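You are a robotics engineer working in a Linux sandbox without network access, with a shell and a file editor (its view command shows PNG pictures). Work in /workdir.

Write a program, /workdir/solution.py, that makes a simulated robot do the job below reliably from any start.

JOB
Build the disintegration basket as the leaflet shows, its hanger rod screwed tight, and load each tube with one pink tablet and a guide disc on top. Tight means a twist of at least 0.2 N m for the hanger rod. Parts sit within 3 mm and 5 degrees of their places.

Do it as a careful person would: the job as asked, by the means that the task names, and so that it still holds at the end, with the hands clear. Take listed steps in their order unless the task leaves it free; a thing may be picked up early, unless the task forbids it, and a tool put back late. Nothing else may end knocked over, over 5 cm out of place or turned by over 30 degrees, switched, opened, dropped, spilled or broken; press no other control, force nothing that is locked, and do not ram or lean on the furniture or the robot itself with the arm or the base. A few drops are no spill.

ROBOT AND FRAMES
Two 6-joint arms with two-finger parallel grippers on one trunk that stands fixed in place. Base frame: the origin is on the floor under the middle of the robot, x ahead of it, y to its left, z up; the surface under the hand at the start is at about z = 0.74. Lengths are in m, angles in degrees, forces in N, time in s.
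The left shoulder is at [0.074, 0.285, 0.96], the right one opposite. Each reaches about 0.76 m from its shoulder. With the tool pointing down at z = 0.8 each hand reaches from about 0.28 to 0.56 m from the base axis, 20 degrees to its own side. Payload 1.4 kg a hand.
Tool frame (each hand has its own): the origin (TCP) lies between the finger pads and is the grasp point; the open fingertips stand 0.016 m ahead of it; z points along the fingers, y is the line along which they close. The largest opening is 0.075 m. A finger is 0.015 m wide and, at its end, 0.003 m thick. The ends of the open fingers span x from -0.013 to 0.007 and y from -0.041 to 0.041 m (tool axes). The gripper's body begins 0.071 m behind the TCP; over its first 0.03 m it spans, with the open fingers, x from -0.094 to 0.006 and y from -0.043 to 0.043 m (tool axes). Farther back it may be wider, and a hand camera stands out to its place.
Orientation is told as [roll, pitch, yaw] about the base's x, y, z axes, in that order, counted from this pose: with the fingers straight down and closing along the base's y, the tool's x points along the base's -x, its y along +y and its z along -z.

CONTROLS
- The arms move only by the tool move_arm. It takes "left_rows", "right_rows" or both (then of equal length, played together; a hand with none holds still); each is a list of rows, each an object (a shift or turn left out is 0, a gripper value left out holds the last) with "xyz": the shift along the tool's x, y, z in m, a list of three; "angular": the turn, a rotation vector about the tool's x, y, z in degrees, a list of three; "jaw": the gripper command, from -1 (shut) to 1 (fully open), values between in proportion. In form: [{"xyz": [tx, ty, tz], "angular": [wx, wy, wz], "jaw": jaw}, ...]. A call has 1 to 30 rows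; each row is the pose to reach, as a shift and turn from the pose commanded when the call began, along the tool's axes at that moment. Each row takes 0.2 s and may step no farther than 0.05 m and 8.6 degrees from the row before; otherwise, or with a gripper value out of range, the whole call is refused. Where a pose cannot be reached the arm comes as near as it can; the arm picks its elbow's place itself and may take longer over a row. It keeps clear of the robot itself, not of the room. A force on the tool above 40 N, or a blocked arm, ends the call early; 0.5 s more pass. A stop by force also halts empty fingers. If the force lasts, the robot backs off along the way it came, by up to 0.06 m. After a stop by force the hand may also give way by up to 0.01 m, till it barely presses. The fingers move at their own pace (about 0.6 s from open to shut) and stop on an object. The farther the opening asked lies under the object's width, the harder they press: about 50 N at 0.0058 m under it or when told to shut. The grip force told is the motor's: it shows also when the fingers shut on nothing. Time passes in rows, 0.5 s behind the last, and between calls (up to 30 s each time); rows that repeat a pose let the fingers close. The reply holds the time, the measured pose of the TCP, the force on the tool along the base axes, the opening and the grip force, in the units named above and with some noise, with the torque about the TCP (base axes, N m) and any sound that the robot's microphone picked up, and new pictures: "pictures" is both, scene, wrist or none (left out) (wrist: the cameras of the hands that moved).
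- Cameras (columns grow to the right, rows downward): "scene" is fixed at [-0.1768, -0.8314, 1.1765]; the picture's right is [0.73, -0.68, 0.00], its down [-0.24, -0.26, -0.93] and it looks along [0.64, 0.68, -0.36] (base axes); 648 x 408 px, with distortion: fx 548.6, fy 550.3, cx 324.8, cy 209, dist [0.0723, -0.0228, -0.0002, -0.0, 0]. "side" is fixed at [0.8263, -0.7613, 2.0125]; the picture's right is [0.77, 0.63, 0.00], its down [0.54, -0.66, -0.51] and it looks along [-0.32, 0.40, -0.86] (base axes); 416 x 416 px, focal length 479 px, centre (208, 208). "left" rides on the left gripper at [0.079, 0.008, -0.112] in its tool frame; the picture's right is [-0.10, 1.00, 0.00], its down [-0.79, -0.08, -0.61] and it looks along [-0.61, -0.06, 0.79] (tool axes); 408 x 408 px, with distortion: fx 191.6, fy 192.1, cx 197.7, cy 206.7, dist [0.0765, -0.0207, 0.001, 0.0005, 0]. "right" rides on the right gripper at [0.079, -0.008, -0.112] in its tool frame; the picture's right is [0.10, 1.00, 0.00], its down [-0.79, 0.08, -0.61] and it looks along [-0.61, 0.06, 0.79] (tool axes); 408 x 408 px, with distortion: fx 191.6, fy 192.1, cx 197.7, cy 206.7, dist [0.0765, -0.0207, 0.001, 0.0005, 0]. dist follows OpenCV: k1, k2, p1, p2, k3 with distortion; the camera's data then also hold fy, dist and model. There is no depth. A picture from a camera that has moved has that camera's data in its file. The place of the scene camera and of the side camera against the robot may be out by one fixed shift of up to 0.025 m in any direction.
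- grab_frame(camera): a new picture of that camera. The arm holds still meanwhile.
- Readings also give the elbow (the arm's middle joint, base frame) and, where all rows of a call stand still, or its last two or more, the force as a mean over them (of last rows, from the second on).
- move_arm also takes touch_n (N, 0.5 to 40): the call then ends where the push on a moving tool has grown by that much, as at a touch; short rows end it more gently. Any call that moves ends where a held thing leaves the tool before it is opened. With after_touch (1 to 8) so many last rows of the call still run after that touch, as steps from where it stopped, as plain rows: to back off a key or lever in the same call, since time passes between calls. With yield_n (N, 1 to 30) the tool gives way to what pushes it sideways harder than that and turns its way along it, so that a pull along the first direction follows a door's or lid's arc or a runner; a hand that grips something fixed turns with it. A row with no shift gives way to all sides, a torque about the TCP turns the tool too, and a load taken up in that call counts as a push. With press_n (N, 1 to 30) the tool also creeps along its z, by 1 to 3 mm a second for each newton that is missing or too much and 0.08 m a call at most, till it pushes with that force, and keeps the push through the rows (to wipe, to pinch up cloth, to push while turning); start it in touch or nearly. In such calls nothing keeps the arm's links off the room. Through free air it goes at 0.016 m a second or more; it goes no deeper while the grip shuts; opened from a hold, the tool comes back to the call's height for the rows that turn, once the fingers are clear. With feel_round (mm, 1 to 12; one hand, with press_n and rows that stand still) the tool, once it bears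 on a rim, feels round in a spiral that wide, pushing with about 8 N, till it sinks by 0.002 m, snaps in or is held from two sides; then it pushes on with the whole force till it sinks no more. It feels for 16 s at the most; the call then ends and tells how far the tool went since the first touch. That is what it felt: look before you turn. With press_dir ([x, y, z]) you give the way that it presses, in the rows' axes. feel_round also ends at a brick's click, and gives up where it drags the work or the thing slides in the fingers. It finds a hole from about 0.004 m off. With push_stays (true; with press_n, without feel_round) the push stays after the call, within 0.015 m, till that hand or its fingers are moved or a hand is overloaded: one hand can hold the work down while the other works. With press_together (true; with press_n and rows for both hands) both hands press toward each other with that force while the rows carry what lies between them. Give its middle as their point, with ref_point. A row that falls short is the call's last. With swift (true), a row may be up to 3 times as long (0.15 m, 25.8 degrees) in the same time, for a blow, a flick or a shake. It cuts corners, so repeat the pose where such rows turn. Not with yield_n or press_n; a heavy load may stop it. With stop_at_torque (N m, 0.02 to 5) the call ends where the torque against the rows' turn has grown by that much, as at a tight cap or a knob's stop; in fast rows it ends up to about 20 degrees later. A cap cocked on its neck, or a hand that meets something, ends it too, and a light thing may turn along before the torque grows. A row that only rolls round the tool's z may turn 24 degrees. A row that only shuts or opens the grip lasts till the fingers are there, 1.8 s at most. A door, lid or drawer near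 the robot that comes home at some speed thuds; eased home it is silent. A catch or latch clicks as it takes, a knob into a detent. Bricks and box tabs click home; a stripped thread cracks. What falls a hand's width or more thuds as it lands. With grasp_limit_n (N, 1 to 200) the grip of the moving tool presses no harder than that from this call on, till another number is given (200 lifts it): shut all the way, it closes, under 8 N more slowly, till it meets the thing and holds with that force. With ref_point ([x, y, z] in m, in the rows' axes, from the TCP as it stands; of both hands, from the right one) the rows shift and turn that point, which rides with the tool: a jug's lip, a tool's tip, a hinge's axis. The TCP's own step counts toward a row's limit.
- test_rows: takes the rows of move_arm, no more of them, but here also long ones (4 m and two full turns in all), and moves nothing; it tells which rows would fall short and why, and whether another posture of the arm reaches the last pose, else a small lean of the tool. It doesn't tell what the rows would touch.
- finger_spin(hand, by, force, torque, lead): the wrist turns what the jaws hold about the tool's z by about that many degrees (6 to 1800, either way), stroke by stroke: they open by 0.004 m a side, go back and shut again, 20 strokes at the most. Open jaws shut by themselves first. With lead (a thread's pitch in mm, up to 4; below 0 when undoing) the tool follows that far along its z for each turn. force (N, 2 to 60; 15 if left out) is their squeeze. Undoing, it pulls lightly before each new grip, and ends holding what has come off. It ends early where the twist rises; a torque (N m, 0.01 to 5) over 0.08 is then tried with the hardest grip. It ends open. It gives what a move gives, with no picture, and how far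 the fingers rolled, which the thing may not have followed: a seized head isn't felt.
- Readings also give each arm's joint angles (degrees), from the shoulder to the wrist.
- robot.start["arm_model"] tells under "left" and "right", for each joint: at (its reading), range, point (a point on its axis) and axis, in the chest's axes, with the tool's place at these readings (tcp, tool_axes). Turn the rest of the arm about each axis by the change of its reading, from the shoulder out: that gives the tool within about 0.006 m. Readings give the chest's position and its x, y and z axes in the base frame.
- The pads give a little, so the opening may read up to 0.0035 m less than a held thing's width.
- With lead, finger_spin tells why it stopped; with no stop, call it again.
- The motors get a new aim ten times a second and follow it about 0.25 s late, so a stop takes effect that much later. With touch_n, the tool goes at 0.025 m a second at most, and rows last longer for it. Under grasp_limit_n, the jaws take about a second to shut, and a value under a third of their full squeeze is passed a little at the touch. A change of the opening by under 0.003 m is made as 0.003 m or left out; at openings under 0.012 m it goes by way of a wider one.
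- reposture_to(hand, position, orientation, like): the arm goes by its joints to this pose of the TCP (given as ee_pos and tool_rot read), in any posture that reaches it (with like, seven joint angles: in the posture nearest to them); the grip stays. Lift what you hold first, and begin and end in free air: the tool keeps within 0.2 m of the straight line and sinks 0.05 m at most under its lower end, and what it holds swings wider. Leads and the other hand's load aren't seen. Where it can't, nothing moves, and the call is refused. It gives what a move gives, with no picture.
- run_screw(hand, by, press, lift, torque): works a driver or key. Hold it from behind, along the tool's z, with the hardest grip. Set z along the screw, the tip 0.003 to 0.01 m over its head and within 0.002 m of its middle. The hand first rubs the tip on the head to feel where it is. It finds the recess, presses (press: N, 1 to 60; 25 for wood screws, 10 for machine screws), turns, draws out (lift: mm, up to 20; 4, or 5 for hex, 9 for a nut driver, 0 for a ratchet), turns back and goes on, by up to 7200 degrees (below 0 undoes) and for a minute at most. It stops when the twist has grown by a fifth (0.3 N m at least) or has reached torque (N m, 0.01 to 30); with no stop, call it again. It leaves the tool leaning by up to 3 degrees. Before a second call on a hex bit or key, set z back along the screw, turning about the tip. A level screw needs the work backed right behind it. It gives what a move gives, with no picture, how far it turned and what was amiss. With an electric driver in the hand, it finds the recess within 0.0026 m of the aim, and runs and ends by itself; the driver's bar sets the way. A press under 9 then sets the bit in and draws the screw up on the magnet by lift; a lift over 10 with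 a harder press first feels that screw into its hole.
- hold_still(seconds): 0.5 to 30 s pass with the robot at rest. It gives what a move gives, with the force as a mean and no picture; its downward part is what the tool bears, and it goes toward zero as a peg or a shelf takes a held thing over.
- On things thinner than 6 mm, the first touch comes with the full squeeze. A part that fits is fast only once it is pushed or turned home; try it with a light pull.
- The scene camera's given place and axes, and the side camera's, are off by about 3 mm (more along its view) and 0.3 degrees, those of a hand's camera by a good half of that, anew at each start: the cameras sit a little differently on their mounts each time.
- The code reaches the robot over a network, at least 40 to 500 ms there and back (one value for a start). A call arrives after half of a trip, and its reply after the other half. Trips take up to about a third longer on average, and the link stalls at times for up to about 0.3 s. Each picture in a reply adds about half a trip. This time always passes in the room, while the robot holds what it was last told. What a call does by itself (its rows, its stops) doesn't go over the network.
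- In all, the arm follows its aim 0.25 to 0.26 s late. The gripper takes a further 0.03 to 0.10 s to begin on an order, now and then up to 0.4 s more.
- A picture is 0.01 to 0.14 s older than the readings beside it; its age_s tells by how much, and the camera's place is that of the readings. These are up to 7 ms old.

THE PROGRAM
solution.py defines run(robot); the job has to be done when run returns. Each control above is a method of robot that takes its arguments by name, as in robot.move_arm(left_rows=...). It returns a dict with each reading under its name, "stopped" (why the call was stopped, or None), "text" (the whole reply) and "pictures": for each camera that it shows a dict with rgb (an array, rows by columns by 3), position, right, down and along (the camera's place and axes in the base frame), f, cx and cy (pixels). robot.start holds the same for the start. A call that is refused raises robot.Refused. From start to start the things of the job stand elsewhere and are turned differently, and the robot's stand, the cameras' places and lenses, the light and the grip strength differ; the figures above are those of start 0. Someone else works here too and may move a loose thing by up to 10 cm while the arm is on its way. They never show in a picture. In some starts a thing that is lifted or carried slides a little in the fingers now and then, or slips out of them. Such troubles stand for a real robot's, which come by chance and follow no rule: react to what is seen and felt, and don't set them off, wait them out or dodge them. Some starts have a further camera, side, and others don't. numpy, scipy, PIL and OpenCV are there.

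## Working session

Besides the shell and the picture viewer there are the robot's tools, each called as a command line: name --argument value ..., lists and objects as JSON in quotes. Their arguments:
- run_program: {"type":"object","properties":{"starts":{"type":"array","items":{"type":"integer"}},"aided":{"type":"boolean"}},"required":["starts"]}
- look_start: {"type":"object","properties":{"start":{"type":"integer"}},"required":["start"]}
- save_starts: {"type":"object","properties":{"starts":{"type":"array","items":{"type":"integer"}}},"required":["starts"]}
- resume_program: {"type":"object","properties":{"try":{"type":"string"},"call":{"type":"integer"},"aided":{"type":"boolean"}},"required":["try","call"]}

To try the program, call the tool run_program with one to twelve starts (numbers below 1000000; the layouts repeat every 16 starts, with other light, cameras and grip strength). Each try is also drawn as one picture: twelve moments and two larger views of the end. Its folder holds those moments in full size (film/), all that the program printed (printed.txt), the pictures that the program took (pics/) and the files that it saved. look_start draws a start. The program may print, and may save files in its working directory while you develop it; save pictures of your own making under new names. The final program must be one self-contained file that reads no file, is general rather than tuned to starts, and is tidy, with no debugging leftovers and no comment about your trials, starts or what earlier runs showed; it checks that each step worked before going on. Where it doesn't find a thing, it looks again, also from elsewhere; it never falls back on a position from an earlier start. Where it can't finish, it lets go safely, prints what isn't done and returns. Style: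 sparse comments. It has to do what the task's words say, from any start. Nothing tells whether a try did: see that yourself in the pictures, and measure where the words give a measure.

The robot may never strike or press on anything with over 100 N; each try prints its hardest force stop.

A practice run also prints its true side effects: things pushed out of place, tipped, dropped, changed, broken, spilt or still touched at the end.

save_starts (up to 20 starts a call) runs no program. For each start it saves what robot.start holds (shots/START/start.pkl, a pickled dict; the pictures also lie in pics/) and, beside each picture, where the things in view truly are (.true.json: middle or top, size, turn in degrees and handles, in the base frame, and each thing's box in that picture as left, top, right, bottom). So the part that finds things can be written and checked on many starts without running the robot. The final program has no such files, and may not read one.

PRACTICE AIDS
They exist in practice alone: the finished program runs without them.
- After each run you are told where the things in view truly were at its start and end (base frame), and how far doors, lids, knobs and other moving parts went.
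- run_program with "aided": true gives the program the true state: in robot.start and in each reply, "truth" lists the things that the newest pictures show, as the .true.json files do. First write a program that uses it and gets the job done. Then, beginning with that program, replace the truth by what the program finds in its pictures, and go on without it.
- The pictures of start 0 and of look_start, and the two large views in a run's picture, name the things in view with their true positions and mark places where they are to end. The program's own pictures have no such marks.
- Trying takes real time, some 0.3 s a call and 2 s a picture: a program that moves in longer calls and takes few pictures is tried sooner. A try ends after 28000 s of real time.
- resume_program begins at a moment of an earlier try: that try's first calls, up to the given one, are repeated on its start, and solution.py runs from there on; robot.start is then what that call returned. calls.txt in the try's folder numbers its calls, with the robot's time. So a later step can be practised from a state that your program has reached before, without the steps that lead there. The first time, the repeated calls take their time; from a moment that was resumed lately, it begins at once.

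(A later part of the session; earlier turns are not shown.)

```bash
cd /workdir && cat src/p6_plan.py src/p7_site.py
```

```text
# ---------------------------------------------------------------- what stands on the bench

class Solid:
    """A box about its middle, or a cylinder along its z."""

    def __init__(self, pose, size, is_round=False):
        self.pose, self.half, self.is_round = pose, np.array(size) / 2, is_round

    def distance(self, points):
        local = abs((points - self.pose[:3, 3]) @ self.pose[:3, :3])
        x, y, z = local[..., 0] - self.half[0], local[..., 1] - self.half[1], local[..., 2] - self.half[2]
        if self.is_round:
            x, y = np.hypot(local[..., 0], local[..., 1]) - self.half[0], -1.
        outside = np.sqrt(np.maximum(x, 0) ** 2 + np.maximum(y, 0) ** 2 + np.maximum(z, 0) ** 2)
        return outside + np.minimum(np.maximum(np.maximum(x, y), z), 0)


def block(foot, length, width, height):
    return Solid(foot @ shift(z=height / 2), (length, width, height))


def post(foot, radius, height):
    return Solid(foot @ shift(z=height / 2), (2 * radius, 2 * radius, height), True)


def clearance(solids, tools, balls, far=0.03):
    """For each tool pose, the smallest gap (up to far) between balls that ride on it and the bench or the solids."""
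    points = carry(tools, balls[:, :3])
    gap = np.minimum((points[..., 2] - balls[:, 3]).min(-1) - TABLE, far)
    for group in np.array_split(np.argsort(balls[:, 2]), min(4, len(balls))):
        middle = balls[group, :3].mean(0)
        bound = (norm(balls[group, :3] - middle) + balls[group, 3]).max()
        middles = carry(tools, middle[None])[..., 0, :]
        for solid in solids:
            near = solid.distance(middles) < bound + gap
            if near.any():
                gap[near] = np.minimum(gap[near], (solid.distance(points[near][:, group]) - balls[group, 3]).min(-1))
    return gap


def grip(lean, height, ahead=0., deep=9 * MM):
    """The tool in a thing's frame: the point (ahead, deep) of the fingers lies on the thing's axis at this height."""
    return shift(z=height) @ facing(0, lean * DEG) @ shift(-ahead, 0, -deep)


def tip_grip(lean, lowest):
    """A grip with the lowest corner of the fingers at a given height, and near the thing's axis."""
    tool = grip(lean, 0, min(lean / 6, 4) * MM, 14 * MM)
    return shift(z=lowest - carry(tool, FINGER)[:, 2].min()) @ tool


class Kind:
    """A kind of part: its cylinders (radius, bottom, top), how it looks, and the grips that suit it, each with a cost."""

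    def __init__(self, name, parts, width, shape, grips, spins=24, reversible=True, lift=0.035, touch=0., sight_cost=0):
        self.name, self.parts, self.width, self.shape = name, parts, width, shape
        self.lift, self.touch, self.sight_cost = lift, touch, sight_cost
        self.bottom = min(low for _, low, _ in parts)
        self.grips, self.grip_costs = map(np.array, zip(*grips))
        self.turns = rot(Z, np.arange(spins) * 2 * np.pi / spins)
        if reversible:
            self.turns = np.vstack([self.turns, rot(X, np.pi) @ self.turns])
        rings = [circle((0, 0, z), radius, 8 + 10 * (radius > 0.02), np.zeros(3))[0] for radius, low, high in parts
                 for z in np.linspace(low, high, int((high - low) / 0.02) + 2)]
        self.balls = np.pad(np.vstack(rings), ((0, 0), (0, 1)))

    def solids(self, pose):
        return [post(pose @ shift(z=low), radius, high - low) for radius, low, high in self.parts]


LEANS = range(0, 61, 5)
TUBE = Kind('tube', [(TUBE_R, -TUBE_LEN / 2, TUBE_LEN / 2)], 2 * TUBE_R, tube_shape,
            [(grip(lean, TUBE_LEN / 2 - depth * MM), cost) for lean in range(-70, 76, 5)
             for depth, cost in ((2, 1.5), (12, 0), (26, 0.3)) if lean > 0 or lean % 10 == 0], spins=36)
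LID = Kind('top plate', [(PLATE_R, -LID_THICK, 0), (HUB_R, 0, HUB_HEIGHT)], 2 * HUB_R, lid_shape,
           [(rot(Z, spin * DEG) @ tip_grip(lean, 2.5 * MM), 0) for lean in LEANS for spin in range(0, 60, 10)],
           spins=6, reversible=False)
ROD = Kind('rod', [(ROD_R, -ROD_LEN, KNOB_HEIGHT + BUTTON_HEIGHT), (KNOB_R, 0, KNOB_HEIGHT)], 2 * KNOB_R, rod_shape,
           [(grip(lean, 9 * MM), 0) for lean in LEANS], spins=36, reversible=False, lift=0.05)
TABLET = Kind('tablet', [(TABLET_R, -TABLET_THICK / 2, TABLET_THICK / 2)], 2 * TABLET_R, tablet_shape,
              [(tip_grip(lean, -1.7 * MM), 0) for lean in LEANS] + [(grip(lean, 0, 3 * MM, 14 * MM), 1) for lean in range(-80, -10, 10)],
              spins=36, touch=6 * MM, sight_cost=2)
DISC = Kind('disc', [(DISC_R, -DISC_THICK / 2, DISC_THICK / 2)], 2 * DISC_R, disc_shape,
            [(tip_grip(lean, -1 * MM), lean / 20) for lean in LEANS] + [(grip(lean, 0, 0, 12 * MM), 4) for lean in range(-80, -10, 10)],
            spins=36, sight_cost=6)


class Thing:
    def __init__(self, kind, pose):
        self.kind, self.pose = kind, pose
        self.failures = 0

    @property
    def place(self):
        return self.pose[:3, 3]

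    @property
    def solids(self):
        return self.kind.solids(self.pose)


def furniture(plan, base, discs, taken):
    """The stand, the racks, the leaflet and other blocks on the bench."""
    foot = base @ shift(z=TABLE - PLATE_Z)
    solids = [block(foot, 0.14, 0.14, 0.012), block(foot, 0.112, 0.112, 0.019), post(foot, PLATE_R, PLATE_Z - TABLE),
              post(base, 0.004, 0.016)]
    for pose, length, width in itertools.islice(plan.patches(plan.fuse(lambda view: np.float32(is_blue(view.colour)), TABLE + 0.008) > 0.5, 0.04), 1):
        solids += [block(pose, length, width, 0.008), block(pose, length - 0.045, width - 0.045, 0.015)]
    rack = find_disc_rack(plan, discs)
    if rack is not None:
        rail = RAIL_OFFSET * np.sign(sum(np.sign((disc - rack[:3, 3]) @ rack[:3, 1]) for disc in discs) + 0.5)
        solids += [block(rack, *DISC_RACK), block(rack @ shift(y=rail), DISC_RACK[0], 0.017, 0.014),
                   block(rack @ shift(y=-rail), DISC_RACK[0], 0.012, 0.014)]
    leaflet = find_leaflet_foot(plan)
    if leaflet is not None:
        solids.append(block(leaflet @ rot(Y, 28 * DEG) @ shift(0.1, 0, -0.01), 0.2, 0.45, 0.32))
    places = plan.point(*np.indices(plan.shape), TABLE)
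    dark = cv2.morphologyEx(np.uint8(plan.fuse('grey', TABLE + 0.004) < 0.76), cv2.MORPH_CLOSE, np.ones((7, 7))) > 0
    dark &= (np.minimum.reduce([solid.distance(places) for solid in solids]) > 0.03) & (abs(carry(inv(foot), places)[..., 0]) < 0.19)
    blocks = [block(pose, length, width, 0.1) for pose, length, width in plan.patches(dark, 0.04) if max(length, width) > 0.11]
    solids += [solid for solid in blocks if all(solid.distance(place) > 0 for place in taken)]
    return solids


# ---------------------------------------------------------------- planning

BODY = [block(shift(-0.02), 0.32, 0.44, 1.4), block(shift(), 0.325, 0.87, 0.92),
        *(post(shift(0.06, y), 0.075, 1.01) for y in (-0.3, 0.3))]


class Goal:
    """Where a thing is to be taken or let go; the hand comes straight down to it from rise above."""

    def __init__(self, kind, pose, solids, rise, gape):
        self.kind, self.pose, self.solids, self.rise, self.gape = kind, pose, solids, rise, gape
        self.tables = {}

    def judge(self, arm, tools):
        """The cost of each tool pose: infinite where it is out of reach or something is in the way."""
        costs = np.full(len(tools), np.inf)
        q, q_above = arm.solve(tools), arm.solve(shift(z=self.rise) @ tools)
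        which = np.flatnonzero(~np.isnan(q + q_above).any(-1))
        hand = hand_balls(self.kind.width + self.gape)
        solids = self.solids + BODY
        which = which[clearance(solids + self.kind.solids(self.pose), tools[which], hand, 0.001) > 0.5 * MM]
        lifts = shift(z=np.r_[0.006, np.arange(0.025, self.rise + 0.015, 0.025)])
        gap = clearance(solids, lifts[:, None] @ tools[which], hand, 0.012).min(0)
        body_gap = clearance(solids, lifts[:, None] @ tools[which], PALM, 0.025).min(0)
        q, straightest = q[which], np.minimum(q, q_above)[which, 2] - ELBOW_BEND
        eye = (tools[which] @ arm.mount)[:, :3, 3] - self.pose[:3, 3]
        cost = (0.008 / np.maximum(gap, 1e-4) + 0.02 / np.maximum(body_gap, 1e-4) + (20 * DEG / straightest) ** 1.5
                + (abs(q[:, 4:]) / [1.3, 1.7]).sum(1) ** 2 + 2 * np.maximum(0.5 - unit(eye)[:, 2], 0) / 0.3)
        sight_line = self.pose[:3, 3] + unit(eye)[:, None] * np.arange(0.025, 0.09, 0.008)[:, None]
        in_sight = np.minimum.reduce([solid.distance(sight_line).min(1) for solid in solids]) / self.kind.width
        cost += self.kind.sight_cost * np.clip(1.5 - 2.5 * in_sight, 0, 1)
        costs[which] = np.where((gap > 1 * MM) & (body_gap > 4 * MM), cost, np.inf)
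        return costs

    def options(self, arm, grips):
        """For each grip, the lowest cost and the tool pose that has it."""
        tools = self.pose @ self.kind.turns[None] @ grips[:, None]
        costs = self.judge(arm, tools.reshape(-1, 4, 4)).reshape(tools.shape[:2])
        return costs.min(1), tools[np.arange(len(grips)), costs.argmin(1)]

    def table(self, arm):
        if arm not in self.tables:
            self.tables[arm] = self.options(arm, self.kind.grips)
        return self.tables[arm]


def best_leg(arms, start, end):
    """The best way to carry a thing from one goal to another in one grip."""
    legs = []
    for arm in arms:
        (there, picks), (back, places) = start.table(arm), end.table(arm)
        costs = there + back + start.kind.grip_costs
        k = costs.argmin()
        legs.append(SimpleNamespace(cost=costs[k], arm=arm, pick=picks[k], place=places[k], end=end))
    return min(legs, key=lambda leg: leg.cost)


def first_leg(arms, start, end, rests):
    """The first leg of the cheapest journey, which may set the thing down once or twice to take it anew."""
    best = best_leg(arms, start, end)
    cost, stop_cost = best.cost, 6
    if cost > 14:
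        firsts = [leg for leg in (best_leg(arms, start, rest) for rest in rests()) if leg.cost < np.inf]
        lasts = [(best_leg(arms, rest, end).cost, rest) for rest in rests()]
        for leg in firsts:
            onward = min(last + (0 if rest is leg.end else stop_cost + best_leg(arms, leg.end, rest).cost)
                         for last, rest in lasts)
            if leg.cost + stop_cost + onward < cost:
                best, cost = leg, leg.cost + stop_cost + onward
    return best if cost < np.inf else None


def free_spots(arms, solids, base, count=4):
    """Open places on the bench in easy reach of an arm."""
    u, v = grid(np.arange(-0.18, 0.1, 0.015), np.arange(-0.45, 0.45, 0.015))
    places = carry(base, np.c_[u, v, 0 * u + TABLE - PLATE_Z])
    room = np.minimum.reduce([solid.distance(places) for solid in solids + BODY])
    reach = np.array([norm((places - arm.root[:3, 3])[:, :2]) for arm in arms])
    merit = np.minimum(room, 0.08) - 0.4 * np.maximum(abs(reach - 0.38).min(0) - 0.05, 0) - 0.03 * reach.max(0)
    spots = []
    for k in np.argsort(-merit):
        if len(spots) < count and room[k] > 0.03 and all(norm(places[k] - spot) > 0.09 for spot in spots):
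            spots.append(places[k])
    return spots


def rests_for(kind, spots, solids):
    """Ways to set a thing down for a new grip."""
    height = -kind.bottom
    poses = [at(spot) @ shift(z=height + drop) for spot in spots for drop in ((0, 0.009) if height < 0.006 else (0,))]
    if kind is TUBE:
        poses += [lying(spot + [0, 0, TUBE_R], turn * DEG) for spot in spots for turn in range(0, 180, 30)]
    return [Goal(kind, pose, solids, kind.lift, 0.01) for pose in poses if kind is not ROD
            and min(solid.distance(carry(pose, kind.balls[:, :3])).min() for solid in solids) > 0.012]


# ---------------------------------------------------------------- the workplace

PARK = (-30, 0.2, 1.0, 0)
SURVEY = [(-15, 0.26, 0.98, 0), (12, 0.26, 0.98, 0), (42, 0.26, 0.98, 0),
          (45, 0.44, 0.98, 15), (28, 0.44, 0.98, 15), (10, 0.44, 0.98, 15), (-10, 0.44, 0.98, 15)]
FOREARM_BALLS = np.array([[0, 0, -z, 0.04] for z in (0, 0.05, 0.1)])


class Workplace:
    """The arms, and what they have seen of the bench."""

    def __init__(self, robot):
        self.robot = robot
        self.arms = [Arm(robot, side) for side in ('left', 'right')]
        self.active = None
        self.base = None
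        self.fixed, self.loose, self.fitted = [], [], []

    def solids(self, but=None):
        return self.fixed + [solid for thing in self.loose + self.fitted if thing is not but for solid in thing.solids]

    def other_hand(self, arm):
        return post(at(self.arms[arm is self.arms[0]].tool[:3, 3] - [0, 0, 0.03]), 0.11, 0.4)

    def room(self, arm, joints, solids, opening):
        frames = [arm.root @ frame for frame in link_frames(joints)]
        riding = np.vstack([hand_balls(opening), arm.load])
        return np.minimum(clearance(solids, frames[3], riding), clearance(solids, frames[1], FOREARM_BALLS))

    def go(self, arm, goal, opening=None, look=False):
        """Takes the arm to these joint angles by the shortest of a few ways that is clear."""
        if np.isnan(goal).any():
            raise Setback('out of reach')
        if self.active not in (None, arm):
            self.park()
        self.active = arm
        solids = self.solids() + BODY + [self.other_hand(arm)]
        width = max(arm.opening, opening or 0)

        def raised(q):
            above = arm.solve(shift(z=np.array([0.03, 0.06, 0.1])) @ arm.pose(q))
            back = [[q - [0, angle, 0, 0, 0, 0]] for angle in (0.1, 0.2, 0.35, 0.55)]
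            return [[]] + [[p] for p in above if not np.isnan(p).any()] + back

        ways = [np.array([arm.joints] + up + down + [goal]) for up in raised(arm.joints) for down in raised(goal)]
        best = None
        for way in sorted(ways, key=lambda way: norm(np.diff(forward(way)[:, :3, 3], axis=0)).sum() + 0.02 * len(way)):
            joints = np.vstack([np.linspace(a, b, int(abs(a - b).max() / 0.025) + 2) for a, b in zip(way, way[1:])])
            gap = self.room(arm, joints, solids, width)
            gone = np.r_[0, np.cumsum(norm(np.diff(forward(joints)[:, :3, 3], axis=0)))]
            wanted = np.minimum(0.025, np.minimum(gap[0] + 0.2 * gone, gap[-1] + 0.2 * (gone[-1] - gone)) - 0.002)
            shortfall = (wanted - gap).max()
            if best is None or shortfall < best[0]:
                best = shortfall, way
            if shortfall <= 0:
                break
        print('  go', arm.side, len(best[1]), round(best[0], 4), (arm.pose(goal)[:3, 3] * 1e3).round(), (goal / DEG).round())  #D
        if best[0] > 0.015:
            raise Setback('no clear way')
        arm.travel(best[1][1:], opening=opening, look=look)
        arm.check()
        return arm.look() if look else None

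    def park(self):
        arm, self.active = self.active, None
        self.go(arm, arm.station(*PARK))
        self.active = None

    def survey(self):
        views = []
        for arm in self.arms:
            views += [self.go(arm, arm.station(*station), 0, look=True) for station in SURVEY]
        return views

    def calibration_poses(self, arm, view, base, count=6):
        """Postures of wide variety, well above the bench, from which the camera sees the base."""
        random = np.random.default_rng(0)
        places = base[:3, 3] + random.uniform([-0.25, -0.2, 0.14], [0.03, 0.2, 0.3], (40000, 3))
        yaw, lean, roll = random.uniform([-2.5, -1, -0.6], [2.5, 0.6, 0.6], (40000, 3)).T
        tools = at(places) @ rot(Z, yaw) @ rot(Y, lean) @ rot(X, roll) @ DOWN
        q = arm.solve(tools, 6 * DEG)
        seen = carry(inv(tools @ arm.mount), base[None, :3, 3])[:, 0]
        uv = view.image_of(seen) - view.centre
        good = (abs(q[:, 0]) < 1.2) & (norm(seen) < 0.34) & (abs(uv - [0, -105]) < [120, 45]).all(1)
        q, tools = q[good], tools[good]
        behind = block(base @ shift(x=0.28), 0.4, 2, 1)
        q = q[clearance([block(base, 2, 2, 0.12), behind, *BODY, self.other_hand(arm)], tools, hand_balls(0)[::3]) > 0.01]
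        chosen = [arm.joints]
        for _ in range(count if len(q) else 0):
            chosen.append(q[norm((q[:, None] - chosen) * [3, 2, 2, 1, 1, 0.6]).min(1).argmax()])
        return sorted(chosen[1:], key=lambda q: q[5])

    def calibrate(self, views):
        """Finds the base and the errors of the arms. Returns the views with those taken on the way."""
        calibration = Calibration(self.arms)

        def add(view):
            fit = spot_base(view)
            if fit:
                calibration.add(view, fit)
            return view

        for view in views:
            add(view)
        if not calibration.sightings:
            raise Setback('the lower plate was not found')
        calibration.solve()
        base = calibration.base
        self.fixed = [block(base @ shift(z=-0.02), 0.6, 1.4, 0.13), block(base @ shift(x=0.34), 0.3, 0.7, 0.22)]
        for arm in self.arms[::-1]:
            own = next(view for view in views if view.arm is arm)
            for q in self.calibration_poses(arm, own, base):
                with suppress(Setback):
                    views.append(add(self.go(arm, q, look=True)))
        calibration.solve()
        print('calibration', len(calibration.sightings), norm(calibration.misses).round(1), calibration.x[:3], [a.offset / DEG for a in self.arms])  #D
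        self.calibration = calibration  #D
        self.base = calibration.base
        for view in views:
            view.update()
        balance_colours(views, self.base)
        return views

    def on_support(self, pose, kind, reach=0.008):
        """The pose moved up or down, if it is not far, until the thing rests on the bench or the furniture."""
        drops = np.arange(-reach, reach, 0.25 * MM)
        free = clearance(self.fixed, shift(z=drops) @ pose, kind.balls * [0.7, 0.7, 1, 1] if abs(pose[2, 2]) > 0.9 else kind.balls) > 0
        return shift(z=drops[free.argmax()]) @ pose if free.any() and not free[0] else pose

    def take_stock(self, views):
        plan = Plan(views, self.base, -0.27, 0.36, 0.64)
        tubes, discs, lids = find_tubes(plan), find_discs(plan), find_lid(plan)
        holders = [fit for fit in find_holder(plan) if 0.1 < norm((fit.place - self.base[:3, 3])[:2]) < 0.45]
        tubes, discs, lid, holder = tubes[:6], discs[:6], lids[0], holders[0]
        taken = [fit.place for fit in tubes + discs + [lid, holder]]
        self.fixed = furniture(plan, self.base, [fit.place for fit in discs], taken) + [Solid(holder.pose, HOLDER)]
        tablets = [fit for fit in find_tablets(plan) if min(solid.distance(fit.place) for solid in self.fixed) > -0.002][:6]
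        self.loose = [Thing(kind, self.on_support(fit.pose, kind))
                      for kind, fits in ((TUBE, tubes), (LID, [lid]), (TABLET, tablets), (DISC, discs)) for fit in fits]
        self.loose.append(Thing(ROD, at([*holder.place[:2], TABLE + 0.005 + ROD_LEN])))
        for name, fits in (('tubes', tubes), ('discs', discs), ('lid', lids), ('holder', holders), ('tablets', tablets)):  #D
            print(name, [(round(f.quality, 2), *(f.place * 1e3).round().astype(int).tolist()) for f in fits])  #D
```

```bash
cd /workdir && cat src/p8_hand.py src/p9_job.py src/x_3.py
```

```text
# ---------------------------------------------------------------- taking and setting down

GAPE = 10 * MM
GRIP, FIRM_GRIP = 25, 40
PECKS = [radius * MM * np.array([np.cos(2.4 * k), np.sin(2.4 * k), 0]) for k, radius in enumerate([0, 0, *np.linspace(1, 3, 14)])]


def is_upright(pose):
    return abs(pose[2, 2]) > 0.9


def turned_like(pose, model):
    """The pose, spun about its own z to lie as near as it can to the model."""
    return pose @ rot(Z, bearing((inv(pose) @ model)[:3, 0]))


class Hands(Workplace):
    def sight(self, thing, views, across=4):
        """Measures a thing that rests on the bench anew."""
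        level = inv(thing.pose) @ at(thing.place)
        spin = 4 if thing.kind is LID or not is_upright(thing.pose) else 0.01
        fit = Fit(views, thing.kind.shape, thing.pose, slack_about(level, slack(across, 1, 0.3, spin)), (6, 4, 3, 2, 1.5))
        print('  sight', thing.kind.name, round(fit.quality, 2), fit.count, (fit.place - thing.place) * 1e3)  #D
        if thing.kind is ROD: return  #D
        if fit.quality < 0.3:
            raise Setback(f'the {thing.kind.name} is not where it was')
        thing.pose = fit.pose

    def pick(self, thing, leg):
        arm, kind = leg.arm, thing.kind
        grasp = inv(thing.pose) @ leg.pick
        self.robot.tag = 'hover'  #D
        views = [self.go(arm, arm.solve(shift(z=kind.lift) @ leg.pick), kind.width + GAPE, look=True)]
        self.sight(thing, views)
        arm.descend(self.on_support(thing.pose, kind) @ grasp, (0.024, 0.014, 0.007))
        self.robot.tag = 'at'  #D
        self.sight(thing, views + [arm.look()], 2)
        tool = thing.pose @ grasp
        if kind is DISC and is_upright(thing.pose):
            tool = self.feel_top(arm, tool, thing.place[2] + DISC_THICK / 2)
        arm.settle(shift(z=0.007) @ tool, MM, 3)
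        arm.descend(tool, (0.004, 0.002))
        arm.push(tool, shift(z=-kind.touch) @ tool)
        print('  tips', (carry(arm.tool, FINGER)[:, 2].min() - thing.place[2] - kind.bottom) * 1e3, arm.miss(tool)[:3] * 1e3)  #D
        arm.look()  #D
        arm.jaws(0, 6, grasp_limit_n=FIRM_GRIP if kind is DISC else GRIP)
        print('  width', arm.opening, arm.reply[arm.side + '_finger_force'])  #D
        hold = inv(arm.tool) @ thing.pose
        if not self.grips(arm, kind):
            arm.jaws(kind.width + GAPE)
            arm.rise(kind.lift)
            raise Setback(f'the {kind.name} was missed')
        self.loose.remove(thing)
        arm.held, arm.hold = thing, shift(y=-hold[1, 3]) @ hold
        arm.descend(tool, [h for h in (0.008, 0.016, 0.028, 0.04) if kind is ROD])
        arm.rise(kind.lift - (arm.tool - tool)[2, 3])

    @staticmethod
    def feel_top(arm, tool, top):
        """Touches a flat top with shut fingers, and raises or lowers a tool pose by what that top is out."""
        touching = shift(z=top - carry(tool, FINGER)[:, 2].min()) @ tool
        opening = arm.opening
        arm.creep(shift(z=7 * MM) @ touching)
        arm.jaws(0)
        arm.push(touching, shift(z=-6 * MM) @ touching)
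        error = arm.miss(touching)[2] + 0.4 * MM
        print('  top', error * 1e3)  #D
        arm.push(shift(z=10 * MM) @ touching)
        arm.jaws(opening)
        return shift(z=error) @ tool

    @staticmethod
    def grips(arm, kind):
        return -4.5 * MM < arm.opening - kind.width < 2 * MM

    def see_load(self, arm, view):
        """Measures how the thing lies in the fingers."""
        kind = arm.held.kind
        if not self.grips(arm, kind):
            raise Setback(f'the {kind.name} slipped out')
        room = slack_about(inv(arm.hold) @ shift(z=0.01), np.r_[np.array([1, 0.5, 1]) * MM, np.array([0.7, 3, 0.7]) * DEG])
        if kind is DISC:
            pose, clearness = match_bores(view, view.tool @ arm.hold, room)
            pose = turned_like(pose, view.tool @ arm.hold)
            seen = clearness > 0.03
        else:
            fit = Fit([view], kind.shape, view.tool @ arm.hold, room)
            pose, seen = fit.pose, fit.count > 12
            clearness = fit.count, fit.quality  #D
        hold = inv(view.tool) @ pose
        print('  load', np.round(clearness, 2), (hold - arm.hold)[:3, 3] * 1e3, untwist(hold @ inv(arm.hold))[3:] / DEG)  #D
        if seen:
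            arm.hold = hold

    def let_go(self, arm, gape, rise=0.035):
        thing = arm.held
        thing.pose = arm.tool @ arm.hold
        arm.jaws(thing.kind.width + gape, 4)
        arm.held = None
        arm.take_lead()
        arm.rise(rise)
        return thing

    def bring(self, leg, see_seat, entry, margin=3.5 * MM, within=0.8 * MM):
        """Carries the held thing to just over its seat, which it enters at this height over its final place.
        Returns the tool pose that puts it home."""
        arm, end = leg.arm, leg.end
        turns = end.pose @ end.kind.turns
        pose = min(turns, key=lambda turn: norm(untwist(inv(turn) @ leg.place @ arm.hold)[3:]))
        if end.kind is not LID:
            pose = turned_like(pose, leg.place @ arm.hold)
        self.robot.tag = 'gate'  #D
        view = self.go(arm, arm.solve(shift(z=end.rise) @ pose @ inv(arm.hold), 0), look=True)
        over = shift(z=entry + margin)
        for attempt in range(5):
            self.see_load(arm, view)
            tool = see_seat(view) @ pose @ inv(arm.hold)
            if attempt and norm(arm.miss(over @ tool)[:2]) < within:
                break
            if not attempt:
                arm.descend(over @ tool, [h for h in (0.05, 0.02, 0.009, 0.004, 0) if h < end.rise - entry - margin - 0.002])
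            arm.settle(over @ tool, 0.75 * within)
            self.robot.tag = 'low'  #D
            view = arm.look()
        return tool

    def enter(self, arm, tool, entry, depth):
        """Lowers the held thing into its seat. Where it lands on the rim, it is lifted and tried a little to one side."""
        for aside in PECKS:
            mouth = at(aside) @ shift(z=entry) @ tool
            if aside is not PECKS[0]:
                arm.creep(shift(z=8 * MM) @ mouth, shift(z=3.5 * MM) @ mouth)
            arm.settle(shift(z=3.5 * MM) @ mouth, 0.8 * MM if aside is PECKS[0] else 0.6 * MM)
            arm.push(mouth, shift(z=-depth) @ mouth)
            if arm.miss(mouth)[2] > -0.6 * depth:
                arm.push(shift(z=-depth - 5 * MM) @ mouth)
            print('  enter', aside * 1e3, arm.miss(mouth)[:3] * 1e3)  #D
            if arm.miss(mouth)[2] < -0.6 * depth:
                return
        raise Setback(f'the {arm.held.kind.name} does not go in')


# ---------------------------------------------------------------- the job

SEATS = {TUBE: at(HOLES) @ shift(z=TUBE_LEN / 2 - POCKET_DEPTH),
         LID: shift(z=np.array([LID_TOP])),
         ROD: shift(z=np.array([HUB_TOP + 4 * MM])),
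         TABLET: at(HOLES) @ shift(z=LID_TOP + 4 * MM),
         DISC: at(HOLES) @ shift(z=LID_TOP + DISC_THICK / 2)}
RISE = {TUBE: 0.09, LID: 0.025, ROD: 0.1, TABLET: 0.025, DISC: 0.025}
SEAT_GAPE = 6 * MM
MOST_STROKES = 30
TIGHT_READING = 0.36  # N m, with up to 0.1 of joint friction in it


class Job(Hands):
    def __init__(self, robot):
        super().__init__(robot)
        self.empty = {kind: list(range(len(seats))) for kind, seats in SEATS.items()}
        self.tight = False

    def seat(self, kind, k, solids):
        return Goal(kind, self.base @ SEATS[kind][k], solids, RISE[kind], SEAT_GAPE)

    def order_pockets(self):
        """Leaves those pockets till last that can be reached between their neighbours."""
        left, order = list(self.empty[TUBE]), []
        while left:
            def cost(k):
                others = [solid for j in left if j != k for solid in TUBE.solids(self.base @ SEATS[TUBE][j])]
                return min(self.seat(TUBE, k, self.fixed + others).table(arm)[0].min() for arm in self.arms)
            order.insert(0, min(left, key=cost))
            left.remove(order[0])
        self.empty[TUBE] = order

    def see_base(self, view):
        """How the base is displaced from where the calibration has it."""
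        fit = Fit([view], lambda eye: base_shape(eye, HOLES[self.empty[TUBE]]), self.base, slack(2, 2, 0.3, 0.3))
        print('  base', round(fit.quality, 2), fit.count, (fit.place - self.base[:3, 3]) * 1e3, untwist(fit.pose @ inv(self.base))[3:] / DEG)  #D
        return fit.pose @ inv(self.base)

    def see_lid(self, view):
        """How the top plate is displaced from its seat."""
        seat = self.base @ SEATS[LID][0]
        fit = Fit([view], lid_shape, seat, slack(2, 1, 0.3, 1))
        print('  lid', round(fit.quality, 2), fit.count, (fit.place - seat[:3, 3]) * 1e3, untwist(fit.pose @ inv(seat))[3:] / DEG)  #D
        return fit.pose @ inv(seat)

    def fit_next(self, kind):
        things = [thing for thing in self.loose if thing.kind is kind]
        if not things:
            raise Setback(f'no {kind.name} is in sight')
        solids = self.solids()
        seats = {self.seat(kind, k, solids): k for k in self.empty[kind][:1 if kind is TUBE else 6]}
        starts = {Goal(kind, thing.pose, self.solids(thing), kind.lift, GAPE): thing for thing in things}
        start, end = min(itertools.product(starts, seats),
                         key=lambda pair: best_leg(self.arms, *pair).cost + 5 * starts[pair[0]].failures)
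        thing = starts[start]
        rests = rests_for(kind, free_spots(self.arms, start.solids, self.base), start.solids)
        leg = first_leg(self.arms, start, end, lambda: rests)
        print(kind.name.upper(), seats[end], thing.place * 1e3, leg and (leg.arm.side, round(leg.cost, 1), leg.end is end, np.arccos(-leg.pick[2, 2]) / DEG, np.arccos(-leg.place[2, 2]) / DEG), 'call', self.robot.n)  #D
        thing.failures += 1
        if leg is None:
            raise Setback(f'the {kind.name} cannot be reached')
        self.pick(thing, leg)
        if leg.end is not end:
            return self.set_down(leg)
        {TUBE: self.seat_tube, LID: self.seat_lid, ROD: self.seat_rod, TABLET: self.drop_tablet, DISC: self.drop_disc}[kind](leg)
        self.empty[kind].remove(seats[end])
        if kind in (TUBE, LID, ROD):
            thing.pose = end.pose
            self.fitted.append(thing)

    def set_down(self, leg):
        arm = leg.arm
        tool = self.bring(leg, lambda view: np.eye(4), 2 * MM)
        arm.push(tool, shift(z=-4 * MM) @ tool)
        thing = self.let_go(arm, GAPE)
        thing.pose = self.on_support(leg.end.pose, thing.kind, 0.012)
        self.loose.append(thing)

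    def seat_tube(self, leg):
        arm = leg.arm
        tool = self.bring(leg, self.see_base, POCKET_DEPTH)
        self.enter(arm, tool, POCKET_DEPTH, POCKET_DEPTH)
        arm.push(shift(z=-3 * MM) @ tool)
        self.let_go(arm, SEAT_GAPE)
        self.robot.tag = 'out'; arm.look()  #D

    def seat_lid(self, leg):
        arm = leg.arm
        tool = self.bring(leg, self.see_base, RECESS_DEPTH)
        self.enter(arm, tool, RECESS_DEPTH, RECESS_DEPTH)
        arm.push(shift(z=-3 * MM) @ tool)
        self.let_go(arm, GAPE)
        self.robot.tag = 'out'  #D
        self.see_lid(arm.look())

    def seat_rod(self, leg):
        arm = leg.arm
        entry = ROD_LEN - 4 * MM
        tool = self.bring(leg, self.see_lid, entry)
        self.enter(arm, tool, entry, 8 * MM)
        for height in (0.06, 0.04, 0.02):
            arm.push(shift(z=height) @ tool)
            arm.lead *= 0.6
        for aside in PECKS:
            arm.push(at(aside) @ shift(z=-6 * MM) @ tool)
            print('  stud', arm.miss(tool)[:3] * 1e3)  #D
            if arm.miss(tool)[2] < 3 * MM:
                break
            arm.push(shift(z=15 * MM) @ tool)
        else:
            raise Setback('the rod does not go onto the stud')
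        self.let_go(arm, GAPE, 0.04)

    def plan_stroke(self):
        """The arm and the grips, about the knob's underside, of the best quarter turn clockwise."""
        knob = Goal(ROD, at(self.base[:3, 3]) @ shift(z=HUB_TOP), self.solids(self.fitted[-1]), 0.04, GAPE)
        strokes = []
        for arm, lean in itertools.product(self.arms, range(10, 55, 5)):
            grips = rot(Z, np.arange(150, -150, -5) * DEG) @ grip(lean, 10.5 * MM)
            costs = knob.judge(arm, knob.pose @ grips) + lean / 30
            strokes += [(costs[k:k + 19].max(), arm, grips[k:k + 19]) for k in range(len(grips) - 18)]
        cost, arm, grips = min(strokes, key=lambda stroke: stroke[0])
        if cost == np.inf:
            raise Setback('the knob cannot be turned')
        return arm, grips

    def tighten(self):
        """Turns the knob in quarter turns, and slowly once it resists, until the twist is well over what is asked."""
        arm, grips = self.plan_stroke()
        knob = self.base[:3, 3] + [0, 0, HUB_TOP]
        self.robot.tag = 'knob'  #D
        view = self.go(arm, arm.solve(shift(z=0.04) @ at(knob) @ grips[0]), ROD.width + GAPE, look=True)
        tools = at(carry(self.see_lid(view), knob[None])[0]) @ grips
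        arm.descend(tools[0], (0.02, 0.008, 0.003))
        for stroke in range(MOST_STROKES):
            arm.creep(shift(z=MM) @ tools[0])
            arm.jaws(0, 4, grasp_limit_n=FIRM_GRIP)
            reached = 0
            if self.grips(arm, ROD):
                arm.glide(shift(z=-2 * MM) @ tools[1:], pace=0.035, stop_at_torque=0.25)
                reached = norm(untwist(inv(tools) @ arm.tool)[:, 3:]).argmin()
                while reached < len(tools) - 1 and not self.tight:
                    reached += 1
                    arm.glide(tools[[reached]])
                    self.tight = arm.reply[arm.side + '_torque'][2] > TIGHT_READING
                    print('  snug', reached, arm.reply[arm.side + '_torque'])  #D
            print('STROKE', stroke, reached, arm.opening, arm.reply[arm.side + '_torque'])  #D
            arm.aim = arm.reading
            arm.jaws(ROD.width + GAPE)
            if self.tight or not reached:
                break
            arm.glide(tools[reached::-1], pace=0.035)
        arm.take_lead()
        arm.rise(0.04)
        if not self.tight:
            raise Setback('the rod did not come tight')

    def drop_tablet(self, leg):
        arm = leg.arm
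        self.bring(leg, self.see_lid, 0, 0, within=1.5 * MM)
        self.let_go(arm, SEAT_GAPE, 0.025)
        self.robot.tag = 'out'  #D
        self.see_lid(arm.look())

    def drop_disc(self, leg):
        """A camera tells badly how far off the disc is, so it is first set on the edge of its hole, whose height is known."""
        arm = leg.arm
        beside = self.bring(leg, self.see_lid, 0, 5 * MM, within=2 * MM) @ shift(y=4 * MM)
        arm.creep(shift(z=4 * MM) @ beside)
        arm.push(beside, shift(z=-5 * MM) @ beside)
        self.robot.tag = 'probe'  #D
        view = arm.look()
        self.see_load(arm, view)
        mouth = self.see_lid(view) @ leg.end.pose
        disc = view.tool @ arm.hold
        ray = disc[:3, 3] - view.eye
        disc = at(ray * (mouth - disc)[2, 3] / ray[2]) @ disc
        print('  probe', (disc - view.tool @ arm.hold)[:3, 3] * 1e3, (disc - mouth)[:3, 3] * 1e3)  #D
        arm.hold = inv(view.tool) @ disc
        tool = turned_like(mouth, disc) @ inv(arm.hold)
        arm.push(shift(z=10 * MM) @ beside)
        arm.creep(shift(z=8 * MM) @ tool)
        self.enter(arm, tool, 0, 3.7 * MM)
        self.robot.tag = 'in'; arm.look()  #D
        self.let_go(arm, SEAT_GAPE, 0.025)
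        self.robot.tag = 'out'  #D
        self.see_lid(arm.look())

    def set_up(self):
        for arm in self.arms:
            arm.travel([arm.station(*PARK)], opening=0)
        self.take_stock(self.calibrate(self.survey()))
        self.order_pockets()

    def work(self):
        if self.base is None:
            self.set_up()
        for kind in SEATS:
            while self.empty[kind]:
                self.robot.dump(self)  #D
                self.fit_next(kind)
            if kind is ROD and not self.tight:
                self.tighten()

POKE = Kind('fingertip', [(0.1 * MM, -5 * MM, -4 * MM)], 0, None, [(tip_grip(lean, 0), lean / 20) for lean in LEANS], spins=36, reversible=False, sight_cost=0)


def tr(job, arm, p):
    s = sorted([t for t in arm.reply.get('truth', []) if 'disc' in t['name']], key=lambda t: norm(t['centre'][:2] - p[:2] - [.008, .003]))[:1]
    return [(t['centre'], t.get('tilt'), t['foot_top_z']) for t in s], arm.reply[arm.side + '_wrist_force']


def main(job):
    for k in (2, 3):
        hole = job.base @ at(HOLES[k]) @ shift(z=LID_TOP)
        goal = Goal(DISC, hole @ shift(z=4.75 * MM), job.solids(), 0.025, 0)
        poke = Goal(TABLET, hole @ shift(z=4 * MM), job.solids(), 0.025, -6 * MM)
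        arm = job.arms[1]
        grips = np.array([tip_grip(lean, 3.6 * MM) for lean in LEANS])
        costs, tools = poke.options(arm, grips)
        j = (costs + np.array(LEANS) / 20).argmin()
        tool = shift(z=-7.6 * MM) @ tools[j]
        print('POKE', k, LEANS[j], costs[j])
        for attempt in range(4):
            job.robot.tag = 'poke'
            view = job.go(arm, arm.solve(shift(z=.03) @ tool), 0, look=True)
            moved = job.see_lid(view)
            pose, clear = match_bores(view, moved @ hole @ shift(z=-1.5 * MM), np.diag(slack(1, 1, 14, 0.01)))
            print('BORES', clear, (pose - moved @ hole)[:3, 3] * 1e3, np.arcsin(pose[:2, 2]) / DEG, tr(job, arm, hole[:3, 3]))
            if tr(job, arm, hole[:3, 3])[0][0][0][2] < .8: break
            high = -unit(pose[:3, 2] * [1, 1, 0])
            top = carry(pose, BORES[:1])[0]
            start = at(top + 3 * MM * high - hole[:3, 3]) @ tool
            arm.descend(start, (.015, .009, .006))
            for step in ([0, -3], [3, -3], [6, -3], [9, -3], [12, -3], [15, -1], [15, 8]):
                arm.push(at(high * step[0] * MM) @ shift(z=step[1] * MM) @ start)
                d = arm.miss(start)[:3] * 1e3
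                print('WIPE', step, round(d @ high, 1), round(d[2], 1), tr(job, arm, hole[:3, 3]))
            arm.rise(.02)
```

```bash
cd /workdir; cat off.py; cat t30.py; cat t28.py; cat sub.py; ls runs; nproc
```

```text
import glob,sys,os,json
exec(''.join(open(f).read() for f in sorted(glob.glob('/workdir/src/p[0-9]*.py'))+['/workdir/src/dev.py']));print=_print
def load(run):
    d=_pickle.load(open(glob.glob(f'/workdir/runs/{run}/log.pkl')[-1],'rb'));L=d['log']
    class R: start=L[0][2]
    arms=[Arm(R,s) for s in('left','right')];V=[]
    for i,(name,kw,rep) in enumerate(L):
        for a in arms:
            if a.side+'_width' in rep: a.take(rep)
            if i and a.side in (rep.get('pictures') or {}):
                v=View(a,rep['pictures'][a.side]);v.tag=kw.get('tag');v.i=i;v.rep=rep;V.append(v)
    return arms,V,d
def truth(d):
    T={}
    for name,kw,rep in d['log']:
        for t in rep.get('truth',[]): T[(t['name'],tuple(np.round(t['centre'],2)))]=t
    return list(T.values())
def save(f,im): cv2.imwrite(f,np.clip(im,0,255).astype(np.uint8)[...,::-1] if im.ndim==3 else np.clip(im,0,255).astype(np.uint8))
def tile(ims,cols):
    ims=list(ims)+[ims[0]*0]*(-len(ims)%cols)
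    return np.vstack([np.hstack(ims[k:k+cols]) for k in range(0,len(ims),cols)])
def calibrated(run):
    arms,V,d=load(run);C=Calibration(arms)
    for v in V:
        f=spot_base(v)
        if f:C.add(v,f)
    C.solve()
    for v in V:v.update()
    return arms,V,d,C
def lay(k):
    """calibrated survey of layout k; truth in my frame"""
    run=f'00[67]_start{k+16}';arms,V,d=load(run);c=_pickle.load(open('/workdir/v/cal16.pkl','rb'))[k];C=Calibration(arms);C.x=c['x']
    for arm,*e in zip(arms,*C.errors(C.x)): arm.root,arm.offset,arm.mount=e
    for v in V:v.update()
    g=inv(_pickle.load(open('/workdir/v/gauge.pkl','rb'))[run])
    T=[dict(t,p=carry(g,np.array([t['centre']]))[0]) for t in c['truth']]
    return arms,V,C,T
_lay=lay
def lay(k):
    arms,V,C,T=_lay(k)
    balance_colours(V,C.base)
    return arms,V,C,T
def state(run,call=None):
    fs=glob.glob(f'/workdir/runs/{run}*/st*.pkl');f=max(fs,key=lambda f:int(f.split('/st')[-1][:-4])) if call is None else [f for f in fs if f.endswith(f'/st{call}.pkl')][-1]
    class R: start={}
    return undump(open(f,'rb').read(),R)
def replay(run):
    """job at the end, and the views of the run with its calibration"""
    job=state(run);d=_pickle.load(open(glob.glob(f'/workdir/runs/{run}*/log.pkl')[-1],'rb'));V=[]
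    for i,(name,kw,rep) in enumerate(d['log']):
        for a in job.arms:
            if a.side+'_width' in rep: a.take(rep)
            rows=kw.get(a.side+'_rows')
            if rows and kw.get('pictures'): a.slack=0.
            if i and a.side in (rep.get('pictures') or {}):
                v=View(a,rep['pictures'][a.side]);v.tag=kw.get('tag');v.i=i+d.get('first',0);v.rep=rep;V.append(v)
    return job,V,d
def crop(v,p,size=(96,96),S=5,gain=1.3,fits=()):
    u=v.pixel(np.array(p)[None])[0].round();w,h=size
    im=cv2.resize(cv2.getRectSubPix(v.rgb,size,(float(u[0])+.5,float(u[1])+.5)),None,fx=S,fy=S,interpolation=cv2.INTER_CUBIC)*gain
    for (shape,T),c in zip(fits,[(255,0,0),(255,255,0),(0,255,0),(255,0,255)]):
        for pts in shape(carry(inv(T),v.eye[None])[0]).values():
            for q in (v.pixel(carry(T,pts[0]))-u+[w/2-1,h/2-1]+.5)*S: cv2.circle(im,tuple(q.round().astype(int).tolist()),1,c,-1)
    cv2.putText(im,f'{getattr(v,"i","")} {getattr(v,"tag","")}',(3,14),0,.5,(255,255,0),1)
    return im
import sys
exec(open('off.py').read())
# t30 run from to: truth of the disc near the lid, with the tool's reading
d=_pickle.load(open(glob.glob(f'/workdir/runs/{sys.argv[1]}*/log.pkl')[-1],'rb'))
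for i,(n,kw,rep) in enumerate(d['log']):
    c=i+d['first']
    if not int(sys.argv[2])<=c<=int(sys.argv[3]) or n!='move_arm': continue
    side='left' if 'left_rows' in kw else 'right';p=np.array(rep[side+'_ee_pos'])
    s=sorted([t for t in rep.get('truth',[]) if 'disc' in t['name']],key=lambda t:norm(t['centre']-p))[:1]
    print(c,kw.get('tag'),p*1e3,rep[side+'_wrist_force'],[(t['centre'],t.get('tilt'),t['foot_top_z']) for t in s])
import sys
exec(open('off.py').read())
# t28 run from to [size S cols]: crops round the finger tips
job,V,d=replay(sys.argv[1]);a,b=int(sys.argv[2]),int(sys.argv[3])
n=int(sys.argv[4]) if len(sys.argv)>4 else 100
S=int(sys.argv[5]) if len(sys.argv)>5 else 3
ims=[crop(v,(v.tool@shift(0.012,0,0.016))[:3,3],(n,n),S) for v in V if a<=v.i<=b]
save('v/a.png',tile(ims,min(len(ims),1280//(n*S))))
def sub(f,a,b):
    f=f if '/' in f else __import__('glob').glob(f'/workdir/src/{f}*.py')[0]
    s=open(f).read();assert s.count(a)>=1,(f,a);open(f,'w').write(s.replace(a,b))
def between(f,a,b,new):
    f=f if '/' in f else __import__('glob').glob(f'/workdir/src/{f}*.py')[0]
    s=open(f).read();i=s.index(a);j=s.index(b,i) if b else len(s);open(f,'w').write(s[:i]+new+s[j:])
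002_start0
003_start0
004_start0
005_start0
006_start16
006_start17
006_start18
006_start19
007_start20
007_start21
007_start22
007_start23
007_start24
007_start25
007_start26
007_start27
007_start28
007_start29
007_start30
007_start31
008_start17
008_start22
008_start26
009_start33
010_start33
011_start33
012_start33
013_start33
014_start33
015_start33
016_start33
017_start33
018_start33
019_start33
020_start33
021_start33
022_start33
023_start33
024_start33
025_start33
2
```

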